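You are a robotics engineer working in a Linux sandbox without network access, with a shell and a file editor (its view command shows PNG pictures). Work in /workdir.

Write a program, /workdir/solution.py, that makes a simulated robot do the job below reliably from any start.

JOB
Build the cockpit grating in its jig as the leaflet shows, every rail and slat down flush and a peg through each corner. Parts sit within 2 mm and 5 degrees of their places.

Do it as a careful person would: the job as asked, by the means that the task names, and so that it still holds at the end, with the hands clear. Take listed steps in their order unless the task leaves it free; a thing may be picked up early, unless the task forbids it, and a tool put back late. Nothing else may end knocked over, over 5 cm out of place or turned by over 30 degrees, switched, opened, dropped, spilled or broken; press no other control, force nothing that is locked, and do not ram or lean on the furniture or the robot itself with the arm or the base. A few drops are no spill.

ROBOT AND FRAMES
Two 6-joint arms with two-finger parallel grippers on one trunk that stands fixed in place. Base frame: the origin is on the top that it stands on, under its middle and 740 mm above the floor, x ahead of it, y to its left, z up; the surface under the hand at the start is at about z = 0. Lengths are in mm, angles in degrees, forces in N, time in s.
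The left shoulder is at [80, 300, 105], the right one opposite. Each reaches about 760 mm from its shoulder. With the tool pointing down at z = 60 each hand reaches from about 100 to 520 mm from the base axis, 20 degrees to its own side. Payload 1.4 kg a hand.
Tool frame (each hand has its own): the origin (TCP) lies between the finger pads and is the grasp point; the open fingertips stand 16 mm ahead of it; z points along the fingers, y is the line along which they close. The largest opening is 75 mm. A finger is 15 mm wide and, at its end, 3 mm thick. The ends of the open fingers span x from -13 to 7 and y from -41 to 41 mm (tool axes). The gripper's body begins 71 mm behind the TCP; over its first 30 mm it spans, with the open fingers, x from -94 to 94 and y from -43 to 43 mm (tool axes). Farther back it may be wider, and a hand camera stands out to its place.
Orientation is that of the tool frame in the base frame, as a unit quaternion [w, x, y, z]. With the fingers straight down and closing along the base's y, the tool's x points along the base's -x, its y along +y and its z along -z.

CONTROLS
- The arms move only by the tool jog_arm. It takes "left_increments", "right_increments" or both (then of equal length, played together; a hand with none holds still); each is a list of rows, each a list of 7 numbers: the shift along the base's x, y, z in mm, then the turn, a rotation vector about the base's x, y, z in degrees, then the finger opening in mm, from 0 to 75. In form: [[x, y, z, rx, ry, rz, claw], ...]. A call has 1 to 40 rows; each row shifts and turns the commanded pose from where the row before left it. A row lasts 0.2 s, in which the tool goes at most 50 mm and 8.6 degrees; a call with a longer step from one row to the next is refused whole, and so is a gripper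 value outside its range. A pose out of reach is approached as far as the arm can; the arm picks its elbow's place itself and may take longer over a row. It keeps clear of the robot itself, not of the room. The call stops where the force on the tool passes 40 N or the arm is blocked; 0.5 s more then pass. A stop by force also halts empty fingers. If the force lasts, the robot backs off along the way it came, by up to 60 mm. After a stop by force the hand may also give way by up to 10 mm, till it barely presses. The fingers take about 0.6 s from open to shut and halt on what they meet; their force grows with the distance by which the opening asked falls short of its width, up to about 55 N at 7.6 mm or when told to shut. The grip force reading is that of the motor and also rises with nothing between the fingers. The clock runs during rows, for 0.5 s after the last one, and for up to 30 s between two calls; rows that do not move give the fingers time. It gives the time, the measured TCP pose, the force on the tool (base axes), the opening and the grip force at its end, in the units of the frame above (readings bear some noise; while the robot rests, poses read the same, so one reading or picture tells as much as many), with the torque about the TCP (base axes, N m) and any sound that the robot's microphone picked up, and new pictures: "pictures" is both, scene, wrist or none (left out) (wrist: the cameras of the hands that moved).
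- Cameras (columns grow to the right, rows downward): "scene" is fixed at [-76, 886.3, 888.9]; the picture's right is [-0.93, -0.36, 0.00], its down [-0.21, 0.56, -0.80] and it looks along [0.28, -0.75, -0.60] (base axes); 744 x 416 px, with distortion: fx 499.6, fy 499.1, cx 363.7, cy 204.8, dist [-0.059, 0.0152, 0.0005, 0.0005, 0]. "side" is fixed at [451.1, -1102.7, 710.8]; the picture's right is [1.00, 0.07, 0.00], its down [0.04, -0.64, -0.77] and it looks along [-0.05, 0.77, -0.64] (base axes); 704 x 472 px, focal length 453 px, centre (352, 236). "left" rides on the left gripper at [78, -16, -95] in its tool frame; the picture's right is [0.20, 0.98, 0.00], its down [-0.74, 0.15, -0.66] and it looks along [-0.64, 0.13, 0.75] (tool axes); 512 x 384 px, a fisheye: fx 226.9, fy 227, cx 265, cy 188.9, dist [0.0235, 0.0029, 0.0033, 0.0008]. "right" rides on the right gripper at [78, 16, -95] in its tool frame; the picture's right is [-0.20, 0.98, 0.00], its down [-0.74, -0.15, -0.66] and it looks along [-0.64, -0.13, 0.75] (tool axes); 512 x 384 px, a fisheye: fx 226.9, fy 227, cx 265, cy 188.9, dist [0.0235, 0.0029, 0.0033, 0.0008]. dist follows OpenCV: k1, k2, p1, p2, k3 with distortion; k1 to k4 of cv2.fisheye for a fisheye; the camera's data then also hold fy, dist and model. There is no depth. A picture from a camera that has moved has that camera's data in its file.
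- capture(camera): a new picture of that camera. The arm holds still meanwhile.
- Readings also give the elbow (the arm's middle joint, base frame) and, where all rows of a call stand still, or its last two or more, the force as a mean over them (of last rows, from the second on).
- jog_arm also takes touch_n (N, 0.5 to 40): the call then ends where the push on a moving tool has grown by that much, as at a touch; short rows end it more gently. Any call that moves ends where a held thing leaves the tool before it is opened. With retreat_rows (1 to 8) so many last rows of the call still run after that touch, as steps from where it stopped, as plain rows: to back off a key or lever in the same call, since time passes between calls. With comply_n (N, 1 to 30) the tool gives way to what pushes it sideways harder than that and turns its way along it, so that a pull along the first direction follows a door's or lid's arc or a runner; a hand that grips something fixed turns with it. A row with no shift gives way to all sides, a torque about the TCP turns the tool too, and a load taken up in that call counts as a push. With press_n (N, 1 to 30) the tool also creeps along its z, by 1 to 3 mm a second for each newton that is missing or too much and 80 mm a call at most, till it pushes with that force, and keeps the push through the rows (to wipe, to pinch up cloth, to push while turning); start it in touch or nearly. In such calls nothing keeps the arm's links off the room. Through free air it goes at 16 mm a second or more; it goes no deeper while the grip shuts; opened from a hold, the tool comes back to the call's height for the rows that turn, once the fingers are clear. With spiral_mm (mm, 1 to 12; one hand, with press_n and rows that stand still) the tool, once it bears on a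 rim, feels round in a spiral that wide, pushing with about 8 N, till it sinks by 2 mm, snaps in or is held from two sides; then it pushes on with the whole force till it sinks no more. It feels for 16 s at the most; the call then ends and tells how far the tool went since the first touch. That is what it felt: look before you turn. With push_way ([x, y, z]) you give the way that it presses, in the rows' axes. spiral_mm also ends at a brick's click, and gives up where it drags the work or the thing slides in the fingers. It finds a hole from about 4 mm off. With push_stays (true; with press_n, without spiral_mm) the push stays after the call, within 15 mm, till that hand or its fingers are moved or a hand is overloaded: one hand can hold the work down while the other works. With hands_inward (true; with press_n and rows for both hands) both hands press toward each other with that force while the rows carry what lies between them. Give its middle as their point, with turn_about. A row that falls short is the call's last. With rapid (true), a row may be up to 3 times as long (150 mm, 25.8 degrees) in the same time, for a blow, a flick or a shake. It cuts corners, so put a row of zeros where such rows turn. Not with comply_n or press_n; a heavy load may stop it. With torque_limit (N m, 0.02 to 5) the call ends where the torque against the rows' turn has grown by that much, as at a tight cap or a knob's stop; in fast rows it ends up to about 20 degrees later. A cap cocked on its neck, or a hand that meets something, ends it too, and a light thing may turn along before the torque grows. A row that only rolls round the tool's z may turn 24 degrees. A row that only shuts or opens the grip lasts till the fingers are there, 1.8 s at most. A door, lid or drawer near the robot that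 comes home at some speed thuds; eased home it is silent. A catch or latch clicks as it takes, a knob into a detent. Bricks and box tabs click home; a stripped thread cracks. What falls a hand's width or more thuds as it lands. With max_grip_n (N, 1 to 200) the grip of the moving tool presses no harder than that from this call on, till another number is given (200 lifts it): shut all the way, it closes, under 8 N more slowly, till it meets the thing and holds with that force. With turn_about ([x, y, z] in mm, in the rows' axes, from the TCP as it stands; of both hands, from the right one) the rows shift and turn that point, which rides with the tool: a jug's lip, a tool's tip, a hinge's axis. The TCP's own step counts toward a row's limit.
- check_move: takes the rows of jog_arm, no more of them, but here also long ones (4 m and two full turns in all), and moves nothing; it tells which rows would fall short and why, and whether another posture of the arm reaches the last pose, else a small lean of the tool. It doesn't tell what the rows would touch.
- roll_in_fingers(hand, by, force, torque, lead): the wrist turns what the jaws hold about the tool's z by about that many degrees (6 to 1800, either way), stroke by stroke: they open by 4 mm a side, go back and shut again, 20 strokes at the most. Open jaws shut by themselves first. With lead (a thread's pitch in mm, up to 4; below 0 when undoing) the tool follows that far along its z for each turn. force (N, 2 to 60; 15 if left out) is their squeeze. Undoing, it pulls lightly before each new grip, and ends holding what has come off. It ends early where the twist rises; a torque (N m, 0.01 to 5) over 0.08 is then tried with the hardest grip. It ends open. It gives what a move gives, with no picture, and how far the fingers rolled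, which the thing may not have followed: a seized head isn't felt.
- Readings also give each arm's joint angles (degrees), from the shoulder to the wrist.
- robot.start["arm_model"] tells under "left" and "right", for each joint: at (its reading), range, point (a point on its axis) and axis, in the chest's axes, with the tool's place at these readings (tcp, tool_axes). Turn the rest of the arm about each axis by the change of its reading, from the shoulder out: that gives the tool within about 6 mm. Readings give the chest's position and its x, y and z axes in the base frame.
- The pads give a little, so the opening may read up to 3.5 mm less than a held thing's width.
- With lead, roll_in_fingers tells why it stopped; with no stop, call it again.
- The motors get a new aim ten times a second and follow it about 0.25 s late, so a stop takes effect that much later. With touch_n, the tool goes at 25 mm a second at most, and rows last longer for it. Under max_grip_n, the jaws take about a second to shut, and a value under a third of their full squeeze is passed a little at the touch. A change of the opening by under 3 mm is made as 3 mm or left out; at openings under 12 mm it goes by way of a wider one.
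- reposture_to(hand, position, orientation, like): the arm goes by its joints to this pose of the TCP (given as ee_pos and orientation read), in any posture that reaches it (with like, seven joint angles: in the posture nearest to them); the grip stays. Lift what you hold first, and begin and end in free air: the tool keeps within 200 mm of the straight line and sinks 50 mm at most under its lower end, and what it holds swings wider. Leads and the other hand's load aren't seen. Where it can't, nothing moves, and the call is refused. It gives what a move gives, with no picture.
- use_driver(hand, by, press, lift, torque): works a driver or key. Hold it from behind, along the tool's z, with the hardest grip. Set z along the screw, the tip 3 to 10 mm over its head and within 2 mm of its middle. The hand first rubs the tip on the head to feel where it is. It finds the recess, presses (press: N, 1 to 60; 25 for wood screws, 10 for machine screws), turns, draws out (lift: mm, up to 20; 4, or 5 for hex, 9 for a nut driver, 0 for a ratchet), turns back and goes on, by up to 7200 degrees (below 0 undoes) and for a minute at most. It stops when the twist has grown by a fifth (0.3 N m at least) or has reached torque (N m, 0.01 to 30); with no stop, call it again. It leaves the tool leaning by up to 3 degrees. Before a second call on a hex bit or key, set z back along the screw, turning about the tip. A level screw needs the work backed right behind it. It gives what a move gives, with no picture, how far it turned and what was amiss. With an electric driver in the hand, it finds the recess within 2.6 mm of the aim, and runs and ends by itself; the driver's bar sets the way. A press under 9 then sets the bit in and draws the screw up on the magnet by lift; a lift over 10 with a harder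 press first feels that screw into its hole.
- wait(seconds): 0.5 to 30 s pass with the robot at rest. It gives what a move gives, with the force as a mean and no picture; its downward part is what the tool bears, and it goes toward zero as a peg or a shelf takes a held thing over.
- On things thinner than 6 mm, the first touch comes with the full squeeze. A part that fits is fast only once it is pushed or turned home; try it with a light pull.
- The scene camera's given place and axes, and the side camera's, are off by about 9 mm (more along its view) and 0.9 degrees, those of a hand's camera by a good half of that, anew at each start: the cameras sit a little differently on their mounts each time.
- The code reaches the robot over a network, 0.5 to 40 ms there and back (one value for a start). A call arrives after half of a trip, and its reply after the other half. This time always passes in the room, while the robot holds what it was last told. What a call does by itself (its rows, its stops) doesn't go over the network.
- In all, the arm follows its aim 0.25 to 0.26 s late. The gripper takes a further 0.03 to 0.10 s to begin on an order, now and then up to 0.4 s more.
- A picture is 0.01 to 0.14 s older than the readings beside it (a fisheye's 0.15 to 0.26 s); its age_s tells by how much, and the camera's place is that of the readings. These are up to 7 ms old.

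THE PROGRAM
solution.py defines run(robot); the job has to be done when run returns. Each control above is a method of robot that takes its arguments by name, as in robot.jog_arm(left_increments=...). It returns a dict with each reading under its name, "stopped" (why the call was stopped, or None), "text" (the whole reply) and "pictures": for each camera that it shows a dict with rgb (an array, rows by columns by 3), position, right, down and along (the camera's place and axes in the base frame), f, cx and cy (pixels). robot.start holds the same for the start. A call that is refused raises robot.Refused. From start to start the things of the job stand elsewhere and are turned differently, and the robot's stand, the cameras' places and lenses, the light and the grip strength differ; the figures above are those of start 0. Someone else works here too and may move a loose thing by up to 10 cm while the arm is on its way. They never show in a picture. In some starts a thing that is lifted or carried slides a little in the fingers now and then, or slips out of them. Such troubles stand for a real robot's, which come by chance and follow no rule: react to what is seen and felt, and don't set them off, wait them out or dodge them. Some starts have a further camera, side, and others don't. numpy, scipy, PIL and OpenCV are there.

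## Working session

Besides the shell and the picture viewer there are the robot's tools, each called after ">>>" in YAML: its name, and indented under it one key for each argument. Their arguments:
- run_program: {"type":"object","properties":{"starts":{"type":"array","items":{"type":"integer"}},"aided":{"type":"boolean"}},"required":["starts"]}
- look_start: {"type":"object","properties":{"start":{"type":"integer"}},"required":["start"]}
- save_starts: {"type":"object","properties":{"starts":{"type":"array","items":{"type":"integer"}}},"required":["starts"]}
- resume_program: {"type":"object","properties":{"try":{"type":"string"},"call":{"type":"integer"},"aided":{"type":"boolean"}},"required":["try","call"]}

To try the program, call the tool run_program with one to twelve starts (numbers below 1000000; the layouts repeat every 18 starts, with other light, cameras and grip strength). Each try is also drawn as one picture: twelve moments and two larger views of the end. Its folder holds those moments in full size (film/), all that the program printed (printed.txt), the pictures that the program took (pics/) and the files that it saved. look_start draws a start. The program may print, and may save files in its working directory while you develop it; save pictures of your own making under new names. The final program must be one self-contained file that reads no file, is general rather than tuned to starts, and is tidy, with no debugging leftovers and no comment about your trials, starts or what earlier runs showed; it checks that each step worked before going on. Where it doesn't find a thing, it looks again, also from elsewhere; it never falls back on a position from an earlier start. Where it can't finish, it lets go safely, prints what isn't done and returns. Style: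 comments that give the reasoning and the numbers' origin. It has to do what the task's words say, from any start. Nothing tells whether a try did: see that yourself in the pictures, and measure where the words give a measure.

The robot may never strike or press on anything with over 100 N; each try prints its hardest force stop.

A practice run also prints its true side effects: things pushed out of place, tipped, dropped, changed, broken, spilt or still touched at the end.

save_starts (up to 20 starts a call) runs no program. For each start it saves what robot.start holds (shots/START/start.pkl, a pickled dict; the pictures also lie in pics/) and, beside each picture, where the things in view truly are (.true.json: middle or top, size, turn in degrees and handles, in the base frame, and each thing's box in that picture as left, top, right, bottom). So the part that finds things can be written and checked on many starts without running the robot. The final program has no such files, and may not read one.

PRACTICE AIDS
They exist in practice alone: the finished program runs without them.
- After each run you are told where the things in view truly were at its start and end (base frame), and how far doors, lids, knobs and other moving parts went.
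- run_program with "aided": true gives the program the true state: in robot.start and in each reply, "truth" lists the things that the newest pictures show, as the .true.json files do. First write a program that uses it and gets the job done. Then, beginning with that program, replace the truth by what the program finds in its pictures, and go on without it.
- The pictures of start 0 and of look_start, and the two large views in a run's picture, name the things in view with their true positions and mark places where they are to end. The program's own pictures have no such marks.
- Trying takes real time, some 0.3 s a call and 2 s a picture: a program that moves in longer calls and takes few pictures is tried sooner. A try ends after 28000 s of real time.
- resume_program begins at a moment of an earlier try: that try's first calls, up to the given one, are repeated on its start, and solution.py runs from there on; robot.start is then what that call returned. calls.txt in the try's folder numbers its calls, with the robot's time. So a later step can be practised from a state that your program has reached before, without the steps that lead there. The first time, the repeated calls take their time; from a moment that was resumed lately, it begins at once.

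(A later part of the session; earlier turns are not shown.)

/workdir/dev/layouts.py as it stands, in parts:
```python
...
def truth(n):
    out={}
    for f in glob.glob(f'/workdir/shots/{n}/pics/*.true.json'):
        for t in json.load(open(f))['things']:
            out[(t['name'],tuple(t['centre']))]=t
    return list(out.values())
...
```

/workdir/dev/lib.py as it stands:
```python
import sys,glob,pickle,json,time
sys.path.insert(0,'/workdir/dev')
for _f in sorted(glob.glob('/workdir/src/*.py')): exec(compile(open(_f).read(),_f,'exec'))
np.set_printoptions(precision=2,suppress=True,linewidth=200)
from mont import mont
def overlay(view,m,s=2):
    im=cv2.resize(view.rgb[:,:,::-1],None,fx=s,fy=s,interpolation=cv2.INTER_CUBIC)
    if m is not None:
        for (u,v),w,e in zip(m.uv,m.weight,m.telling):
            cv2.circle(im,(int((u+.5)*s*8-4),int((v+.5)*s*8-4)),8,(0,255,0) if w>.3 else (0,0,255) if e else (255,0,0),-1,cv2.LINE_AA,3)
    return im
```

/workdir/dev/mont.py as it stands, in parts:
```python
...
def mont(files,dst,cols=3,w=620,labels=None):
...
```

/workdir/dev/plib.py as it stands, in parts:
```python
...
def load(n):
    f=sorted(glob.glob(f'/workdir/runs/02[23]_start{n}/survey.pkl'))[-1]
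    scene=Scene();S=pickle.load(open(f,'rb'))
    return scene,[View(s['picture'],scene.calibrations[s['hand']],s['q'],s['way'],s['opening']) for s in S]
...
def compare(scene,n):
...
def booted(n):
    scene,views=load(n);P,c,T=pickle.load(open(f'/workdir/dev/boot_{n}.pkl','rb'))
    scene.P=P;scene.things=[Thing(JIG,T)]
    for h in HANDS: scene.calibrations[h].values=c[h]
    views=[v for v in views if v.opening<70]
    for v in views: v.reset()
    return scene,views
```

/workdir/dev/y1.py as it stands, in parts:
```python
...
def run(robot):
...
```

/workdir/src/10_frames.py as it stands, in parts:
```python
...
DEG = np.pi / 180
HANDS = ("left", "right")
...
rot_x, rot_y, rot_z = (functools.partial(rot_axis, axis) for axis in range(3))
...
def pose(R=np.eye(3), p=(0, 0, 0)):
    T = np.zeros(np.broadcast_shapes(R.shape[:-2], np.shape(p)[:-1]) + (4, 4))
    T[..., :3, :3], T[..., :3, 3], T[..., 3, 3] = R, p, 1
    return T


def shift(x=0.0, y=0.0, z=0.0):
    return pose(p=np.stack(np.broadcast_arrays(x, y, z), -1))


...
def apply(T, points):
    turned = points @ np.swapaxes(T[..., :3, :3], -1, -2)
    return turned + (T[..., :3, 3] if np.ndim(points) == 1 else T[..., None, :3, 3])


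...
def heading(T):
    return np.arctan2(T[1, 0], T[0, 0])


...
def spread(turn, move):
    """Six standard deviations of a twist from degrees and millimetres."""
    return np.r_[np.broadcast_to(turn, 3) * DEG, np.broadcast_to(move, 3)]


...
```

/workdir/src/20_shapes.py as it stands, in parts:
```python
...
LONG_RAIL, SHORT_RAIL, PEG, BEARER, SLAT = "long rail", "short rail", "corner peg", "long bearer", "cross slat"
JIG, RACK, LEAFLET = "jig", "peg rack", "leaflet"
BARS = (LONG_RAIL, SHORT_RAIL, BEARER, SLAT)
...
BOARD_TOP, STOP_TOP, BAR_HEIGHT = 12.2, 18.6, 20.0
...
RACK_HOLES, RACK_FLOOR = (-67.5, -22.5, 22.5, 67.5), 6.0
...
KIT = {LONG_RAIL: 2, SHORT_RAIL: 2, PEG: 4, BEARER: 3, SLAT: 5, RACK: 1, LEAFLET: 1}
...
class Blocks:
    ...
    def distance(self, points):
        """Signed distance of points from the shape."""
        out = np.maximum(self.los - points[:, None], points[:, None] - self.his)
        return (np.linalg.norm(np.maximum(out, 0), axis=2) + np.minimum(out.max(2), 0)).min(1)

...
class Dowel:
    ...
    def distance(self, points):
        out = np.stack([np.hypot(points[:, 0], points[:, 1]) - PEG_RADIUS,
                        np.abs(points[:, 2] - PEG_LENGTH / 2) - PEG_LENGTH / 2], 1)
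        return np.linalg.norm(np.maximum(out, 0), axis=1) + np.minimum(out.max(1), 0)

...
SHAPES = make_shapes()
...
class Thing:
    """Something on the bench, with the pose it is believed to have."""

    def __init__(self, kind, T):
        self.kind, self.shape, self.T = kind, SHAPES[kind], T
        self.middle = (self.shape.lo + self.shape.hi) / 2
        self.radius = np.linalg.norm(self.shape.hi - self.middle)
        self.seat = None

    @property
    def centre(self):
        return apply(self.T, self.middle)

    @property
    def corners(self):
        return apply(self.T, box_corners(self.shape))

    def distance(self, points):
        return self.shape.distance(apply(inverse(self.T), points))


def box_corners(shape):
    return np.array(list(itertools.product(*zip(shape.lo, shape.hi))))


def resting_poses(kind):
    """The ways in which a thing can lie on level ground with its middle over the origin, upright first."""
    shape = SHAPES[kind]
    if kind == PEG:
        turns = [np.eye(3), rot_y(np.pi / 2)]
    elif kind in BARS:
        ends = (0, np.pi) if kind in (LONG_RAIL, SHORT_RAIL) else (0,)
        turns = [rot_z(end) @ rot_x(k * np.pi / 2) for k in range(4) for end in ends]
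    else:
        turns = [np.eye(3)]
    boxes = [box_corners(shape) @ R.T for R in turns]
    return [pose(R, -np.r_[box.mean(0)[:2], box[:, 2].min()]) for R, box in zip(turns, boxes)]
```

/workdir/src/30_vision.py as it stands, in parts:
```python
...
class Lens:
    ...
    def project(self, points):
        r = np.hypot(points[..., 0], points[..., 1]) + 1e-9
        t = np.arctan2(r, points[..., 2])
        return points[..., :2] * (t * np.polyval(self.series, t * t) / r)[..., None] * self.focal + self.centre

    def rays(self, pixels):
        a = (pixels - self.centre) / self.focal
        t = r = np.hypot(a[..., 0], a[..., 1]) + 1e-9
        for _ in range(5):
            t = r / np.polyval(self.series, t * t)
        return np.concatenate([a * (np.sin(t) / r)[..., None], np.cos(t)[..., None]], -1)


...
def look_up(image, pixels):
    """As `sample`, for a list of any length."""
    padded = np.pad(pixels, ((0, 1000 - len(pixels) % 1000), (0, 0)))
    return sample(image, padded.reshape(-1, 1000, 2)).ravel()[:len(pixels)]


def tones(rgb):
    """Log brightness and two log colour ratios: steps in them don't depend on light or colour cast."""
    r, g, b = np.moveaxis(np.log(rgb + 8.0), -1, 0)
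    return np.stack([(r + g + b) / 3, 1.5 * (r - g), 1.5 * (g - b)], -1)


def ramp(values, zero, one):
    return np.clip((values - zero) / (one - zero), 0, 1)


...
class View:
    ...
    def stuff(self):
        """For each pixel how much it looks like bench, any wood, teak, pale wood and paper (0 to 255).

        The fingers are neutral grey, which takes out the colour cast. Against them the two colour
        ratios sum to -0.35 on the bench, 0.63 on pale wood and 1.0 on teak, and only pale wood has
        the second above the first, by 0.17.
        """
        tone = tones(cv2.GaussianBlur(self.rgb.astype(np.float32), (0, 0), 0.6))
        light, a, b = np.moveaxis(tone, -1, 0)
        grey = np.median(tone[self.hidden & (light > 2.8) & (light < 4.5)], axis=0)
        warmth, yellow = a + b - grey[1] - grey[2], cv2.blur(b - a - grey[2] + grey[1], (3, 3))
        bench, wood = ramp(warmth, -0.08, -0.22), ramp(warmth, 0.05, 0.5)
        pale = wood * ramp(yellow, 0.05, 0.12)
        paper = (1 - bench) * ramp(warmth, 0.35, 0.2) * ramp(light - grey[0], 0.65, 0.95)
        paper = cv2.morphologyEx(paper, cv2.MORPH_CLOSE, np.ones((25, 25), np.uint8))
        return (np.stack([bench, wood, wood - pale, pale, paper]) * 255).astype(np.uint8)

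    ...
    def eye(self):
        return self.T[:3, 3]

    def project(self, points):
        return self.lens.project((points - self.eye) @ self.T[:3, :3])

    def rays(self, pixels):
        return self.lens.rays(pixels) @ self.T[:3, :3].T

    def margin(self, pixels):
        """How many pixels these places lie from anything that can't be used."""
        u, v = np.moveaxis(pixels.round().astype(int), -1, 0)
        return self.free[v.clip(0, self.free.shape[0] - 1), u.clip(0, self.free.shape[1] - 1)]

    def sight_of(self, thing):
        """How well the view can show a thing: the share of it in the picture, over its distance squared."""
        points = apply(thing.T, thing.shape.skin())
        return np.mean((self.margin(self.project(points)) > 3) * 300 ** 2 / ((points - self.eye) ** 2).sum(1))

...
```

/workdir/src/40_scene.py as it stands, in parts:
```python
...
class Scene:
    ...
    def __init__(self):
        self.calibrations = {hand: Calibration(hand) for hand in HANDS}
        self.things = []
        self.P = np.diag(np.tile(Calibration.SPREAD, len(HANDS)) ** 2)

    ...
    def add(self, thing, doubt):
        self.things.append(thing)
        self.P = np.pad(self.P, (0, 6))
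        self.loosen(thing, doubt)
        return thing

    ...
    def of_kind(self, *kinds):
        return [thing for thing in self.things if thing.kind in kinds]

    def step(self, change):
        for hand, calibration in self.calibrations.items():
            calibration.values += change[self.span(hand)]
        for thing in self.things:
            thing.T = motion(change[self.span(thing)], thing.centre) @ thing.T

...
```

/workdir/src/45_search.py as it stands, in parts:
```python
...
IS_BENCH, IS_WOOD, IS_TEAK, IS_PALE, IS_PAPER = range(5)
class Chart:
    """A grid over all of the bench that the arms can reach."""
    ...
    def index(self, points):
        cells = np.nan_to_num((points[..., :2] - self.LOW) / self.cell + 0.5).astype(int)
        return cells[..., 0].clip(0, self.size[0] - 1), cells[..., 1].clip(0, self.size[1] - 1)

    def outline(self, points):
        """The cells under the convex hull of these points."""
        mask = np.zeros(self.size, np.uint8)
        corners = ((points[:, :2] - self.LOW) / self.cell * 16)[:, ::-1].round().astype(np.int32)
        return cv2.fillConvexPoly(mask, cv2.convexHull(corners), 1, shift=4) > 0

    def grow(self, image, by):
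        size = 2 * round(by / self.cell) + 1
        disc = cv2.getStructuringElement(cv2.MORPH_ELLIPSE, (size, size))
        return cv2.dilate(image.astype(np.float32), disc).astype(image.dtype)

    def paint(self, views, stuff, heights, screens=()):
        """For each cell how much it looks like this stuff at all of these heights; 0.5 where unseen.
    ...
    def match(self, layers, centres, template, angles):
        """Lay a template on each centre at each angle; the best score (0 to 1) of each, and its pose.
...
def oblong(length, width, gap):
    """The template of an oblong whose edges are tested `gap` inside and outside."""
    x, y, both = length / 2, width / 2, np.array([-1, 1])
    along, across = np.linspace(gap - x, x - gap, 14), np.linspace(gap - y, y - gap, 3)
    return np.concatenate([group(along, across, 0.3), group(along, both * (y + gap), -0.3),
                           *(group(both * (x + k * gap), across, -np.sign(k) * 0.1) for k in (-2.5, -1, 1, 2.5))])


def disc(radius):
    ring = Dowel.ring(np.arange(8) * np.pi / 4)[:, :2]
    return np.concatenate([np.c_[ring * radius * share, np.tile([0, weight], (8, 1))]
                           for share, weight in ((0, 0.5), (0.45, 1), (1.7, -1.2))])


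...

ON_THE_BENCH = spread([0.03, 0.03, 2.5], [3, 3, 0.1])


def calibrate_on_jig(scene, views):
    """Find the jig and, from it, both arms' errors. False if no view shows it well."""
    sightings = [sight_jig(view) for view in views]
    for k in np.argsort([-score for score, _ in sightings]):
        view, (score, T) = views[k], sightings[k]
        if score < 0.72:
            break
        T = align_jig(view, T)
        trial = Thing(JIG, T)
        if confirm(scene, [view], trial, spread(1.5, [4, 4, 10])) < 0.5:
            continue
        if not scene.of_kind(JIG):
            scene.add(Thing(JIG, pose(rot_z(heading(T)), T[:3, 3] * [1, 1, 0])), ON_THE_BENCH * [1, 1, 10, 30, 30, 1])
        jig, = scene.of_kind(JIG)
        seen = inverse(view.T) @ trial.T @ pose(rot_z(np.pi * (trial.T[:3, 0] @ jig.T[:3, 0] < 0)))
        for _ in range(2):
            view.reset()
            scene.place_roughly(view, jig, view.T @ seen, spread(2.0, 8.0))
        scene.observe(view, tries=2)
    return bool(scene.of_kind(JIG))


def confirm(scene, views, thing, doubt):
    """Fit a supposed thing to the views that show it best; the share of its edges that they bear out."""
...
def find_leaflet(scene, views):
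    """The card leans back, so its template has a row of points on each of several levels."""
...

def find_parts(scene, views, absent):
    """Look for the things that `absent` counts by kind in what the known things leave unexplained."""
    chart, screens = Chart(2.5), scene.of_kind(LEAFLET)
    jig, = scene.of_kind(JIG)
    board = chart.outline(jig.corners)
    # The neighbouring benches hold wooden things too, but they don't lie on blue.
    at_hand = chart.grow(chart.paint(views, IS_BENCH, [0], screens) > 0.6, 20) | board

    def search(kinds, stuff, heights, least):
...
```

View /workdir/dev/a.png

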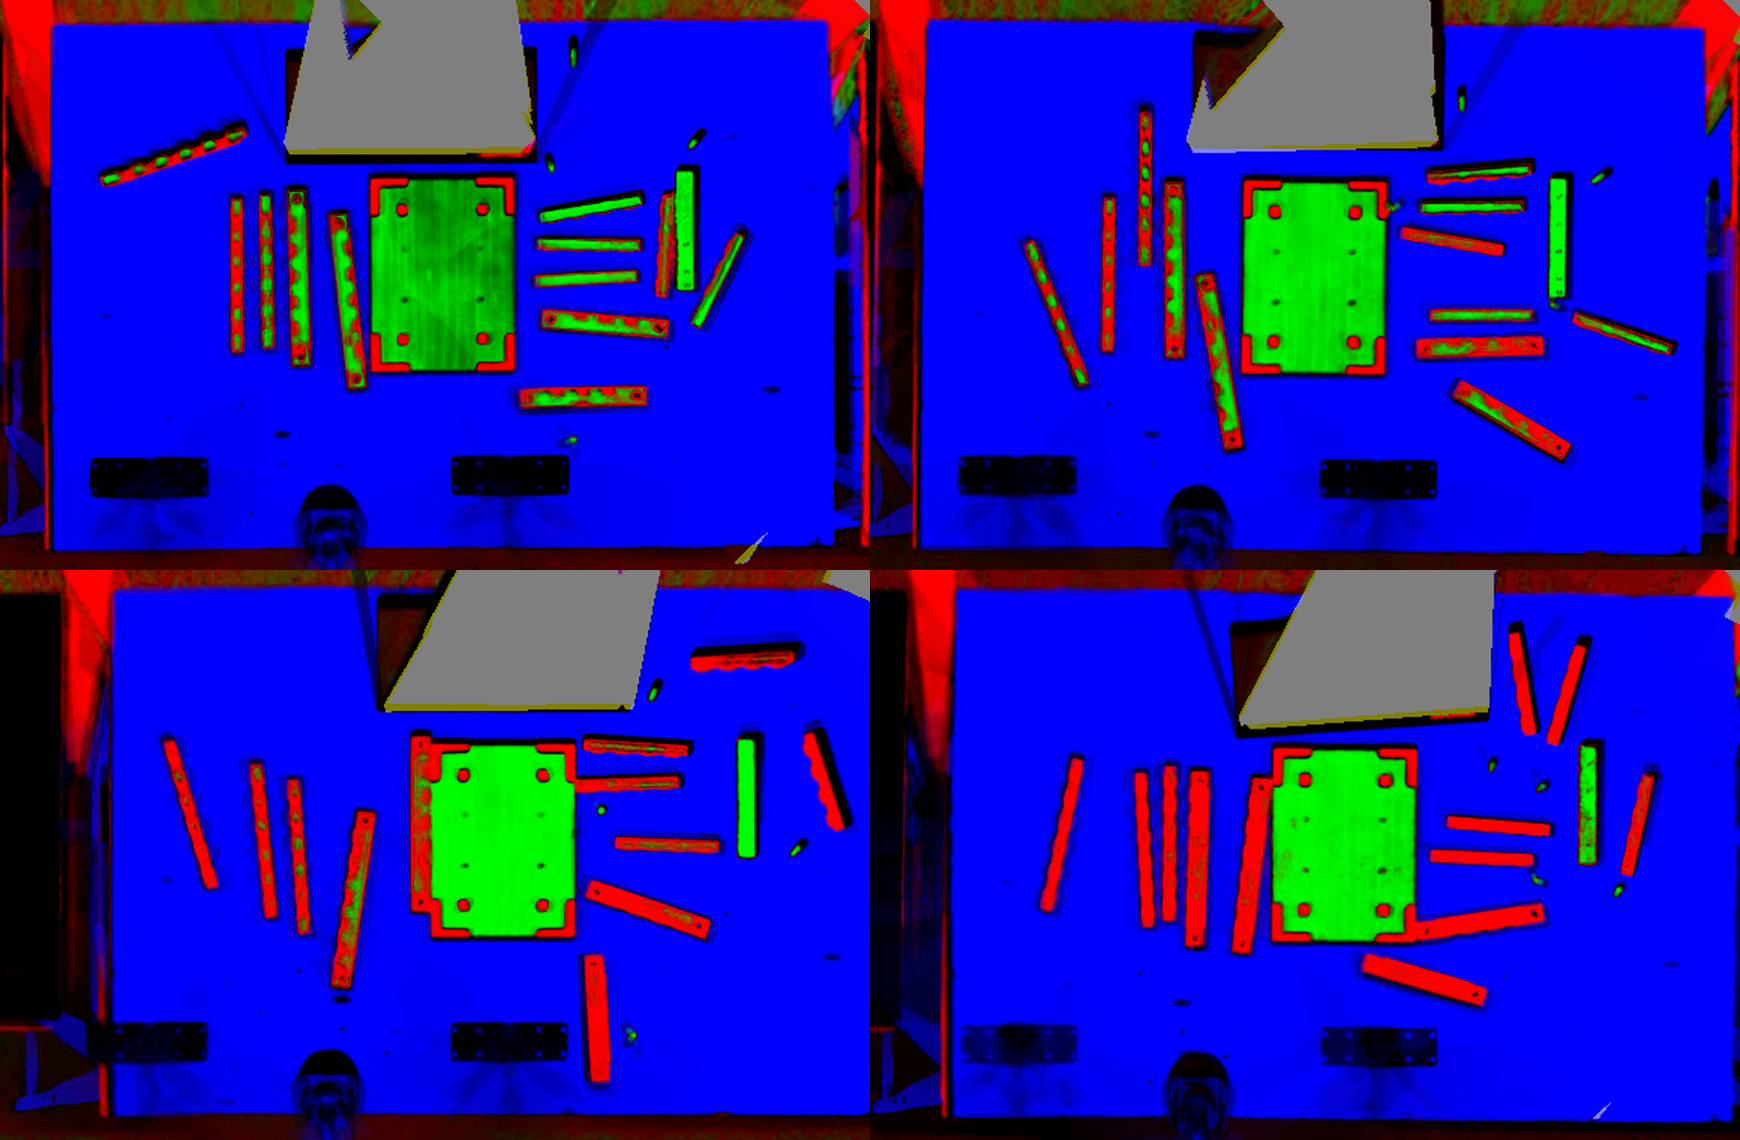

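```bash
cd /workdir; cat > /tmp/c.py <<'E'
exec(open('/workdir/dev/plib.py').read())
for n in (0,1,2,3,4,5,6,7,8,9,10,12,13,14,15,16,17):
    scene,views=booted(n);jig=scene.things[0];out=[]
    for h in HANDS:
      B=[];K=[]
      for v in views:
        if v.calibration.hand!=h: continue
        tone=tones(cv2.GaussianBlur(v.rgb.astype(np.float32),(0,0),.6));light=tone[...,0]
        grey=np.median(tone[v.hidden&(light>2.8)&(light<4.5)],axis=0);tone=tone-grey
        px=v.project(apply(jig.T,np.array([[x,y,12] for x in range(-80,81,10) for y in range(-90,91,10)])));px=px[v.margin(px)>4].astype(int)
        B+=list(tone[px[:,1],px[:,0]])
        w=v.stuff[IS_WOOD]>200;w=cv2.erode(w.astype(np.uint8),np.ones((5,5)))>0
        yy,xx=np.nonzero(w);r=v.rays(np.c_[xx,yy]);p=v.eye+r*((20-v.eye[2])/np.minimum(r[:,2],-1e-3))[:,None]
        for t in layouts.truth(n):
            if t['name']!=PEG:
                m=np.hypot(*(p[:,:2]-t['centre'][:2]).T)<30;K+=list(tone[yy[m],xx[m]])
      f=lambda A:'%.2f w%.2f y%.2f'%(np.median(np.array(A)[:,0]),np.median(np.array(A)[:,1:].sum(1)),np.median(np.diff(np.array(A)[:,1:])))
      out.append('board '+f(B)+' teak '+f(K))
    print(n,' | '.join(out))
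E
python /tmp/c.py
```

```text
0 board 0.92 w0.57 y0.16 teak 0.52 w0.98 y0.00 | board 0.88 w0.53 y0.15 teak 0.45 w0.99 y-0.01
1 board 0.75 w0.62 y0.19 teak 0.46 w1.01 y0.04 | board 0.88 w0.52 y0.17 teak 0.52 w1.00 y0.00
2 board 0.85 w0.57 y0.16 teak 0.41 w0.97 y0.00 | board 0.94 w0.52 y0.14 teak 0.40 w0.97 y-0.00
3 board 0.91 w0.55 y0.18 teak 0.54 w1.02 y0.05 | board 0.92 w0.48 y0.18 teak 0.46 w1.01 y0.03
4 board 0.98 w0.46 y0.14 teak 0.60 w0.97 y0.10 | board 0.90 w0.44 y0.13 teak 0.57 w0.98 y0.09
5 board 0.95 w0.52 y0.16 teak 0.61 w0.97 y0.03 | board 0.93 w0.46 y0.15 teak 0.54 w0.97 y0.01
6 board 0.84 w0.55 y0.19 teak 0.51 w1.01 y0.08 | board 0.84 w0.52 y0.18 teak 0.47 w1.00 y0.04
7 board 1.02 w0.41 y0.15 teak 0.63 w0.98 y0.11 | board 1.21 w0.34 y0.23 teak 0.91 w0.96 y0.13
8 board 0.83 w0.55 y0.17 teak 0.46 w0.97 y0.02 | board 0.94 w0.51 y0.17 teak 0.54 w0.99 y0.01
9 board 0.88 w0.54 y0.15 teak 0.51 w0.97 y0.02 | board 0.92 w0.48 y0.14 teak 0.50 w0.98 y0.00
10 board 0.83 w0.52 y0.16 teak 0.43 w1.00 y0.00 | board 0.87 w0.54 y0.17 teak 0.42 w1.03 y0.01
12 board 0.81 w0.54 y0.16 teak 0.45 w1.01 y0.03 | board 0.84 w0.52 y0.16 teak 0.48 w1.01 y0.01
13 board 0.96 w0.52 y0.18 teak 0.56 w0.98 y0.07 | board 0.93 w0.48 y0.18 teak 0.58 w0.99 y0.03
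14 board 0.98 w0.45 y0.13 teak 0.60 w0.98 y0.07 | board 1.11 w0.46 y0.14 teak 0.73 w0.99 y0.06
15 board 0.86 w0.54 y0.16 teak 0.51 w0.98 y0.04 | board 0.96 w0.46 y0.15 teak 0.53 w0.98 y0.01
16 board 0.82 w0.56 y0.18 teak 0.44 w1.01 y0.03 | board 0.87 w0.51 y0.16 teak 0.46 w1.01 y0.01
17 board 0.85 w0.52 y0.17 teak 0.48 w1.00 y0.03 | board 0.89 w0.51 y0.17 teak 0.47 w1.00 y0.01
```

```bash
cd /workdir; python - <<'E'
s=open('src/30_vision.py').read()
s=s.replace('''ratios sum to -0.35 on the bench, 0.63 on pale wood and 1.0 on teak, and only pale wood has
        the second above the first, by 0.17.''','''ratios sum to -0.35 on the bench, 0.5 on pale wood and 1.0 on teak, and pale wood has the
        second above the first by 0.16.''')
s=s.replace('''        bench, wood = ramp(warmth, -0.08, -0.22), ramp(warmth, 0.05, 0.5)
        pale = wood * ramp(yellow, 0.05, 0.12)
''','''        bench, wood, teak = ramp(warmth, -0.08, -0.22), ramp(warmth, 0.03, 0.42), ramp(warmth, 0.6, 0.85)
        pale = wood * ramp(yellow, 0.05, 0.12) * (1 - teak)
''').replace("wood - pale, pale","teak, pale")
open('src/30_vision.py','w').write(s)
s=open('src/45_search.py').read()
s=s[:s.index('def find_parts')]+'''def find_bench(scene, views):
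    """The outline of the blue patch round the jig. The benches next to it hold wooden things too."""
    chart = Chart(8.0)
    blue = (chart.paint(views, IS_BENCH, [0], scene.of_kind(LEAFLET)) > 0.7) | chart.outline(scene.jig.corners)
    blue = ~chart.grow(~blue, 8)
    _, labels, stats, _ = cv2.connectedComponentsWithStats(blue.astype(np.uint8))
    largest = labels == 1 + stats[1:, cv2.CC_STAT_AREA].argmax()
    scene.bench = cv2.convexHull(chart.xy[largest].astype(np.float32))[:, 0]


def find_parts(scene, views):
    """Look for the things of the kit that are absent, in what the known ones leave unexplained."""
    chart, screens = Chart(2.5), scene.of_kind(LEAFLET)
    board, bench = chart.outline(scene.jig.corners), chart.outline(scene.bench)
    stops = np.any([chart.outline(apply(scene.jig.T, box_corners(lo, hi)))
                    for lo, hi in zip(SHAPES[JIG].los[1:], SHAPES[JIG].his[1:])], axis=0)

    def accept(trials):
        shares = [confirm(scene, views, trial, ON_THE_BENCH) + 0.04 * (trial.T[2, 2] > 0.9) for trial in trials]
        LOG.append((trials[np.argmax(shares)], sorted(shares)[::-1]))
        if max(shares) > SURE:
            return scene.add(trials[np.argmax(shares)], ON_THE_BENCH)

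    def search(kinds, heights, least):
        kinds = [kind for kind in kinds if scene.absent(kind)]
        if not kinds:
            return
        layer = np.where(board, chart.paint(views, IS_TEAK, np.add(heights, BOARD_TOP)),
                         chart.paint(views, IS_WOOD, heights, screens))
        known = chart.grow(np.any([stops, ~bench] + [chart.outline(thing.corners) for thing in scene.things
                                                     if thing.kind != JIG], axis=0), 3)
        layer[known] = np.minimum(layer[known], 0.4)
        centres, found = (layer > 0.55) & ~known, []
        for kind in kinds if centres.any() else ():
            rests = resting_poses(kind)[:1] if max(heights) > BAR_HEIGHT else resting_poses(kind)[kind == PEG:]
            sizes = [tuple(np.ptp(Thing(kind, T).corners, axis=0)[:2].round()) for T in rests]
            for size in set(sizes):
                template = oblong(*size, 4.0 if size[1] > 15 else 3.0) if size[0] > size[1] else disc(size[0] / 2)
                scores, poses = chart.match([layer], centres, template, np.arange(0, 180, 2.5) * DEG)
                options = [T for T, own in zip(rests, sizes) if own == size]
                found += [(score, kind, size, T, options) for score, T in zip(scores, poses) if score > least]
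        found.sort(key=lambda entry: -entry[0])
        while found:
            # All kinds and postures that explain this patch about as well are rivals for it.
            best, kind, _, T, options = found[0]
            patch, rivals = chart.grow(chart.outline(Thing(kind, T @ options[0]).corners), 5), {}
            for score, kind, size, T, options in found:
                if score > best - 0.05 and patch[chart.index(T[:3, 3])]:
                    T = shift(z=BOARD_TOP * board[chart.index(T[:3, 3])]) @ T
                    rivals.setdefault((kind, size), [Thing(kind, T @ rest) for rest in options])
            accept(sum(rivals.values(), []))
            found = [entry for entry in found if scene.absent(entry[1]) and not patch[chart.index(entry[3][:3, 3])]]

    search((*BARS, RACK), (5, 15), 0.75)
    search([PEG], (7, 17, 27), 0.68)
    for rack, x in itertools.product(scene.of_kind(RACK), RACK_HOLES):
        trial = Thing(PEG, rack.T @ shift(x, 0, RACK_FLOOR))
        if scene.absent(PEG) and all(peg.distance(trial.centre[None]) > 3 for peg in scene.of_kind(PEG)):
            accept([trial])
    search([PEG], (6,), 0.75)
'''
s=s.replace('''ON_THE_BENCH = spread([0.03, 0.03, 2.5], [3, 3, 0.1])
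''','''ON_THE_BENCH = spread([0.03, 0.03, 2.5], [3, 3, 0.1])
# The pictures bear out 0.7 to 1 of the edges of a thing that is there, and up to 0.45 of one that isn't.
SURE = 0.55
LOG = []
''')
s=s.replace('''        if not scene.of_kind(JIG):
            scene.add(Thing(JIG, pose(rot_z(heading(T)), T[:3, 3] * [1, 1, 0])), ON_THE_BENCH * [1, 1, 10, 30, 30, 1])
        jig, = scene.of_kind(JIG)
''','''        if not scene.jig:
            scene.add(Thing(JIG, pose(rot_z(heading(T)), T[:3, 3] * [1, 1, 0])), ON_THE_BENCH * [1, 1, 10, 30, 30, 1])
        jig = scene.jig
''').replace("    return bool(scene.of_kind(JIG))\n","")
s=s.replace("Find the jig and, from it, both arms' errors. False if no view shows it well.","Find the jig and, from it, both arms' errors.")
open('src/45_search.py','w').write(s)
s=open('src/20_shapes.py').read()
s=s.replace('''def box_corners(shape):
    return np.array(list(itertools.product(*zip(shape.lo, shape.hi))))''','''def box_corners(lo, hi):
    return np.array(list(itertools.product(*zip(lo, hi))))''').replace("box_corners(self.shape)","box_corners(self.shape.lo, self.shape.hi)").replace("box_corners(shape) @","box_corners(shape.lo, shape.hi) @")
open('src/20_shapes.py','w').write(s)
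s=open('src/40_scene.py').read()
s=s.replace('''        self.things = []
''','''        self.things, self.bench = [], None
''').replace('''    def step(self, change):''','''    @property
    def jig(self):
        return next(iter(self.of_kind(JIG)), None)

    def absent(self, kind):
        return KIT[kind] - len(self.of_kind(kind))

    def step(self, change):''')
open('src/40_scene.py','w').write(s)
E
cat > dev/t17.py <<'E'
exec(open('/workdir/dev/plib.py').read())
for n in map(int,sys.argv[1:]):
    scene,views=booted(n);t=time.time();LOG.clear()
    find_leaflet(scene,views);find_bench(scene,views);find_parts(scene,views)
    ok=[s[0] for k,s in LOG if s[0]>SURE];no=[(round(s[0],2),k.kind,k.centre[:2].round().tolist()) for k,s in LOG if s[0]<=SURE]
    print('start',n,'time',round(time.time()-t),'least',np.sort(ok)[:3],'margin',np.sort([s[0]-s[1] for k,s in LOG if s[0]>SURE and len(s)>1])[:2],'rejected',len(no),sorted(no)[-1:],scene.bench.min(0),scene.bench.max(0));compare(scene,n)
    pickle.dump(([(k.kind,k.T) for k in scene.things],scene.bench),open(f'/workdir/dev/world_{n}.pkl','wb'))
E
sed -i "s/^    print('  shift'.*//" dev/plib.py
(python dev/t17.py 0 1 2 3 4 5 6 7 8 > /tmp/o1 2>&1 &  python dev/t17.py 9 10 12 13 14 15 16 17 > /tmp/o2 2>&1; wait); cat /tmp/o1 /tmp/o2 | sed 's/array//g; s/  */ /g; s/np.float64//g' | head -60
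```

```text
start 0 time 34 least [0.62 0.75 0.8 ] margin [0.12 0.17] rejected 0 [] [ -58. -846.] [798. 450.]
start 1 time 30 least [0.74 0.79 0.81] margin [0.21 0.24] rejected 0 [] [ -58. -862.] [806. 450.]
start 2 time 28 least [0.56 0.65 0.71] margin [0.18 0.18] rejected 7 [((0.51), 'corner peg', [435.0, -548.0])] [ -98. -830.] [758. 498.]
 MISSING corner peg [483.0, -545.0, 23.0] 165.0
 EXTRA corner peg [ 451.74 -497.44 17. ]
 EXTRA corner peg [ 687.85 -374.84 5.85]
start 3 time 27 least [0.83 0.83 0.85] margin [0.15 0.2 ] rejected 1 [((0.47), 'short rail', [453.0, 153.0])] [ -50. -870.] [806. 450.]
 MISSING long bearer [471.0, 155.0, 10.0] -1.0
start 4 time 27 least [0.65 0.81 0.83] margin [0.15 0.18] rejected 0 [] [ -66. -878.] [806. 450.]
start 5 time 25 least [0.66 0.74 0.82] margin [0.16 0.18] rejected 0 [] [ -58. -878.] [806. 450.]
start 6 time 28 least [0.64 0.73 0.76] margin [0.13 0.15] rejected 0 [] [ -50. -966.] [806. 346.]
start 7 time 37 least [0.76 0.82 0.86] margin [0.17 0.21] rejected 14 [((0.51), 'corner peg', [396.0, -591.0])] [ -58. -854.] [806. 450.]
 MISSING corner peg [746.0, -411.0, 17.0] 30.0
start 8 time 12 least [0.82 0.82 0.84] margin [0.23 0.24] rejected 0 [] [-162. -870.] [702. 450.]
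start 9 time 33 least [0.84 0.85 0.86] margin [0.19 0.21] rejected 0 [] [ -58. -918.] [806. 402.]
start 10 time 29 least [0.84 0.85 0.85] margin [0.14 0.19] rejected 0 [] [ -58. -430.] [798. 866.]
start 12 time 32 least [0.78 0.85 0.87] margin [0.15 0.18] rejected 0 [] [ -58. -878.] [806. 450.]
start 13 time 27 least [0.56 0.77 0.81] margin [0.06 0.16] rejected 0 [] [ -42. -910.] [822. 410.]
start 14 time 29 least [0.77 0.83 0.83] margin [0.15 0.17] rejected 1 [((0.1), 'corner peg', [616.0, -386.0])] [ -66. -854.] [798. 450.]
start 15 time 28 least [0.69 0.71 0.75] margin [0.17 0.17] rejected 0 [] [ -50. -782.] [806. 570.]
start 16 time 32 least [0.71 0.79 0.84] margin [0.16 0.19] rejected 0 [] [ -58. -862.] [798. 450.]
start 17 time 28 least [0.8 0.86 0.87] margin [0.2 0.24] rejected 0 [] [ -50. -862.] [814. 450.]
```

```bash
cd /workdir; cat > /tmp/v.py <<'E'
exec(open('/workdir/dev/plib.py').read())
ims=[]
for n,p in ((2,[460,-548,20]),(7,[746,-411,17])):
    scene,views=booted(n);W,b=pickle.load(open(f'/workdir/dev/world_{n}.pkl','rb'))
    t=Thing(PEG,shift(*p[:2]))
    for v in sorted(views,key=lambda v:-v.sight_of(t))[:4]:
        u,w=v.project(np.array(p,float)).astype(int);im=np.pad(v.rgb,((50,50),(50,50),(0,0)))[w:w+100,u:u+100,::-1]
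        ims.append(np.ascontiguousarray(im))
mont(ims,'/workdir/dev/a.png',4,330)
import cProfile,pstats
scene,views=booted(3)
def f(): find_leaflet(scene,views);find_bench(scene,views);find_parts(scene,views)
cProfile.run('f()','/tmp/p');pstats.Stats('/tmp/p').sort_stats('tottime').print_stats(8)
E
python /tmp/v.py | tail -14 | cut -c1-150
```

```text
   Ordered by: internal time
   List reduced from 328 to 8 due to restriction <8>

   ncalls  tottime  percall  cumtime  percall filename:lineno(function)
       10    1.385    0.139    4.728    0.473 /workdir/src/45_search.py:31(paint)
    34768    1.301    0.000    1.301    0.000 {method 'reduce' of 'numpy.ufunc' objects}
     3284    1.209    0.000    1.377    0.000 /workdir/src/30_vision.py:11(project)
     3188    0.664    0.000    1.651    0.001 /workdir/src/20_shapes.py:77(cast)
      712    0.605    0.001    0.605    0.001 {method 'take' of 'numpy.ndarray' objects}
        9    0.583    0.065    1.243    0.138 /workdir/src/45_search.py:54(match)
     1130    0.366    0.000    2.211    0.002 /workdir/src/30_vision.py:45(cast)
     3284    0.340    0.000    1.720    0.001 /workdir/src/30_vision.py:142(project)
```

View /workdir/dev/a.png

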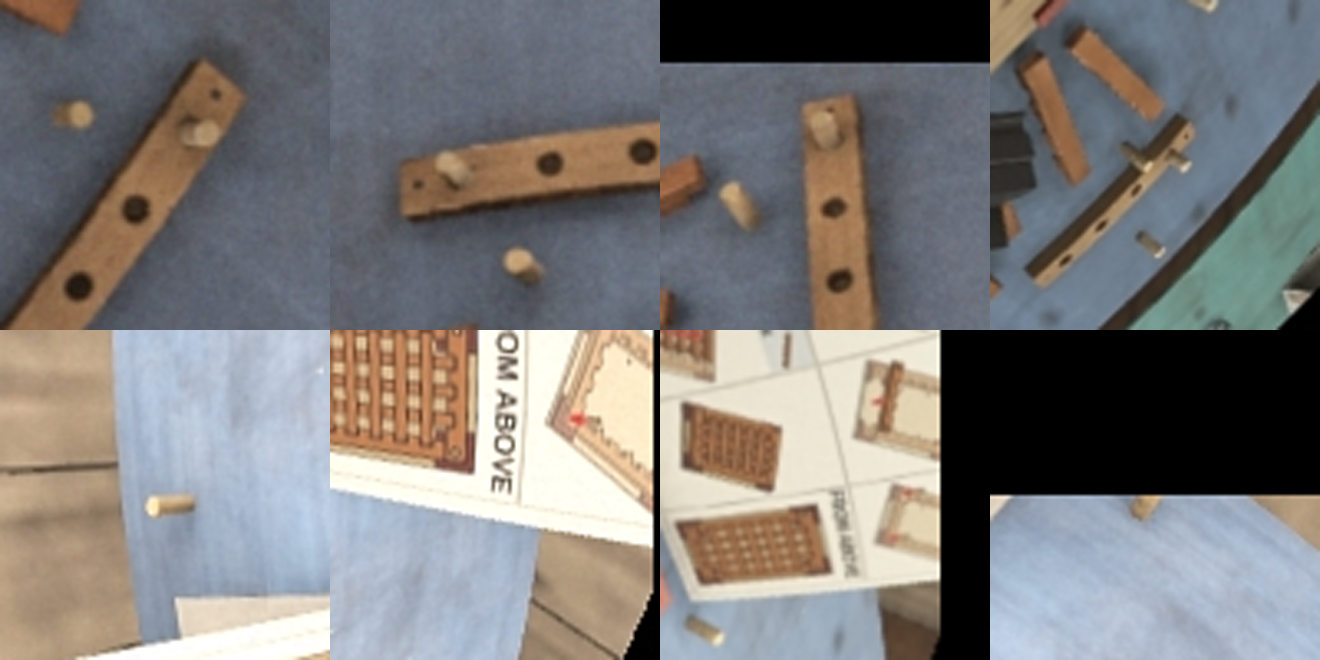

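```bash
cd /workdir; python - <<'E'
s=open('src/45_search.py').read()
s=s[:s.index('def find_parts')]+'''def hole_is_dark(views, rack, x):
    """An empty hole shows under half of the brightness of the wood beside it, a peg in it more."""
    points, trial = apply(rack.T, np.array([[x, 0, 20], [x - 14, 0, 20], [x + 14, 0, 20]])), Thing(PEG, rack.T @ shift(x))
    ratios, weights = [0.0], [0.05]
    for view in views:
        hole, *beside = look_up(view.rgb[..., 1], view.project(points)).astype(float)
        ratios.append(min(1, hole / max(*beside, 1)))
        weights.append(view.sight_of(trial) ** 3 * (view.margin(view.project(points)).min() > 3))
    LOG.append((trial,[-np.average(ratios, weights=weights)]))
    return np.average(ratios, weights=weights) < 0.55


def find_parts(scene, views):
    """Look for the things of the kit that are absent, in what the known ones leave unexplained.

    Returns the places where something wooden seems to be that couldn't be made out.
    """
    chart, screens, unclear = Chart(2.5), scene.of_kind(LEAFLET), []
    board, bench = chart.outline(scene.jig.corners), chart.outline(scene.bench)
    stops = np.any([chart.outline(apply(scene.jig.T, box_corners(lo, hi)))
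                    for lo, hi in zip(SHAPES[JIG].los[1:], SHAPES[JIG].his[1:])], axis=0)

    def candidates(kinds, heights, least):
        """Score, kind, size, place and the resting poses of that size, for all that matches a template."""
        layer = np.where(board, chart.paint(views, IS_TEAK, np.add(heights, BOARD_TOP)),
                         chart.paint(views, IS_WOOD, heights, screens))
        known = chart.grow(np.any([stops, ~bench] + [chart.outline(thing.corners) for thing in scene.things
                                                     if thing.kind != JIG], axis=0), 3)
        layer[known] = np.minimum(layer[known], 0.4)
        centres = (layer > 0.55) & ~known
        for kind in kinds if centres.any() else ():
            rests = resting_poses(kind)[:1] if max(heights) > BAR_HEIGHT else resting_poses(kind)[kind == PEG:]
            sizes = [tuple(np.ptp(Thing(kind, T).corners, axis=0)[:2].round()) for T in rests]
            for size in set(sizes):
                template = oblong(*size, 4.0 if size[1] > 15 else 3.0) if size[0] > size[1] else disc(size[0] / 2)
                scores, poses = chart.match([layer], centres, template, np.arange(0, 180, 2.5) * DEG)
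                poses[:, 2, 3] = BOARD_TOP * board[centres]
                options = [T for T, own in zip(rests, sizes) if own == size]
                yield from ((score, kind, size, T, options) for score, T in zip(scores, poses) if score > least)

    def search(kinds, heights, least, doubt):
        kinds = [kind for kind in kinds if scene.absent(kind)]
        found = sorted(candidates(kinds, heights, least), key=lambda entry: -entry[0]) if kinds else []
        while found:
            # All kinds and postures that explain this patch about as well are rivals for it.
            best, kind, _, T, options = found[0]
            patch, rivals = chart.grow(chart.outline(Thing(kind, T @ options[0]).corners), 5), {}
            here = [patch[chart.index(entry[3][:3, 3])] for entry in found]
            for score, kind, size, T, options in itertools.compress(found, here):
                if score > best - 0.05:
                    rivals.setdefault((kind, size), [Thing(kind, T @ rest) for rest in options])
            trials = sum(rivals.values(), [])
            shares = [confirm(scene, views, trial, doubt) + 0.04 * (trial.T[2, 2] > 0.9) for trial in trials]
            winner, sure = trials[np.argmax(shares)], max(shares) > SURE
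            LOG.append((winner, sorted(shares)[::-1]))
            if sure:
                scene.add(winner, ON_THE_BENCH)
            else:
                unclear.append(winner.centre)
            found = [entry for entry, inside in zip(found, here)
                     if scene.absent(entry[1]) and not (inside and (sure or entry[1:3] in rivals))]

    search((*BARS, RACK), (5, 15), 0.75, ON_THE_BENCH)
    for rack, x in itertools.product(scene.of_kind(RACK), RACK_HOLES):
        peg = Thing(PEG, rack.T @ shift(x, 0, RACK_FLOOR))
        if scene.absent(PEG) and all(other.distance(peg.centre[None]) > 3 for other in scene.of_kind(PEG)):
            if not hole_is_dark(views, rack, x):
                scene.add(peg, ON_THE_BENCH)
    search([PEG], (7, 17, 27), 0.68, 2 * ON_THE_BENCH)
    search([PEG], (6,), 0.75, ON_THE_BENCH * [1, 1, 4, 1, 1, 1])
    return [place for place in unclear if min(thing.distance(place[None]) for thing in scene.things) > 5]
'''
open('src/45_search.py','w').write(s)
E
sed -i "s/if s\[0\]<=SURE\]/if 0<=s[0]<=SURE]/; s/scene.bench.min(0),scene.bench.max(0)/'holes',np.array([-s[0] for k,s in LOG if s[0]<0])/" dev/t17.py
(python dev/t17.py 0 1 2 3 4 5 6 7 8 > /tmp/o1 2>&1 &  python dev/t17.py 9 10 12 13 14 15 16 17 > /tmp/o2 2>&1; wait); cat /tmp/o1 /tmp/o2 | sed 's/array//g; s/  */ /g; s/np.float64//g' | head -60
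```

```text
start 0 time 26 least [0.62 0.76 0.8 ] margin [0.12 0.17] rejected 0 [] holes [0.3 0.32 0.33 0.31]
start 1 time 27 least [0.76 0.79 0.81] margin [0.21 0.24] rejected 0 [] holes [0.33 0.31 0.31 0.29]
start 2 time 35 least [0.64 0.71 0.77] margin [0.18 0.18] rejected 0 [] holes [0.33 0.27 0.35 0.9 ]
 EXTRA corner peg [ 451.65 -497.44 16.99]
start 3 time 30 least [0.83 0.83 0.85] margin [0.15 0.18] rejected 1 [((0.47), 'short rail', [453.0, 153.0])] holes [0.28 0.32 0.29 0.26]
start 4 time 25 least [0.65 0.8 0.81] margin [0.15 0.18] rejected 0 [] holes [0.32 0.31 0.34 0.32]
start 5 time 30 least [0.67 0.74 0.82] margin [0.16 0.18] rejected 0 [] holes [0.29 0.3 0.27 0.33]
start 6 time 24 least [0.65 0.73 0.76] margin [0.13 0.15] rejected 0 [] holes [0.29 0.28 0.31 0.33]
start 7 time 28 least [0.76 0.82 0.87] margin [0.17 0.21] rejected 10 [((0.44), 'corner peg', [742.0, -408.0])] holes [0.32 0.31 0.33 0.3 ]
 MISSING corner peg [746.0, -411.0, 17.0] 30.0
start 8 time 11 least [0.82 0.82 0.84] margin [0.23 0.24] rejected 0 [] holes [0.34 0.33 0.3 0.29]
start 9 time 27 least [0.84 0.85 0.86] margin [0.19 0.21] rejected 0 [] holes [0.29 0.24 0.29 0.26]
start 10 time 25 least [0.84 0.85 0.85] margin [0.14 0.19] rejected 0 [] holes [0.38 0.38 0.43 0.41]
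start 12 time 35 least [0.84 0.85 0.87] margin [0.15 0.18] rejected 0 [] holes [0.31 0.32 0.32 0.29]
start 13 time 26 least [0.56 0.71 0.77] margin [0.06 0.16] rejected 0 [] holes [0.26 0.3 0.31 0.23]
start 14 time 25 least [0.77 0.83 0.83] margin [0.15 0.17] rejected 1 [((0.11), 'corner peg', [615.0, -395.0])] holes [0.31 0.35 0.34 0.33]
start 15 time 31 least [0.71 0.72 0.73] margin [0.17 0.17] rejected 0 [] holes [0.33 0.39 0.4 0.39]
start 16 time 25 least [0.71 0.79 0.84] margin [0.16 0.19] rejected 0 [] holes [0.33 0.33 0.33 0.32]
start 17 time 25 least [0.8 0.86 0.87] margin [0.2 0.24] rejected 0 [] holes [0.3 0.33 0.32 0.3 ]
```

```bash
cd /workdir
grep -rhoE ".{0,120}(out of reach|robot's body|fell short|falls short|stopped|Stopped).{0,200}" runs/0[01]*/out.txt runs/0[01]*/printed.txt 2>/dev/null | grep -v "stopped None\|'stopped': None" | cut -c1-330 | sort | uniq | awk 'NR%6==1' | head -12
```

```text
65 0 tip z 38.5 -24 down [ 0.91 -0.02  0.4 ] tcp z 49.6 None stopped in row 14 (right hand): the force on the tool passed its limit at 44 N (the readings are from after the stop); the commanded pose is now the measured one
tact_force', 'right_moment', 'right_grip_width', 'right_finger_force', 'right_joint angles', 'right_elbow', 'right hand out of reach, approached as far as the arm can', "right joints allow a turn about the tool's z of", 'chest position', 'chest axes', 'truth', 'pictures'])
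```

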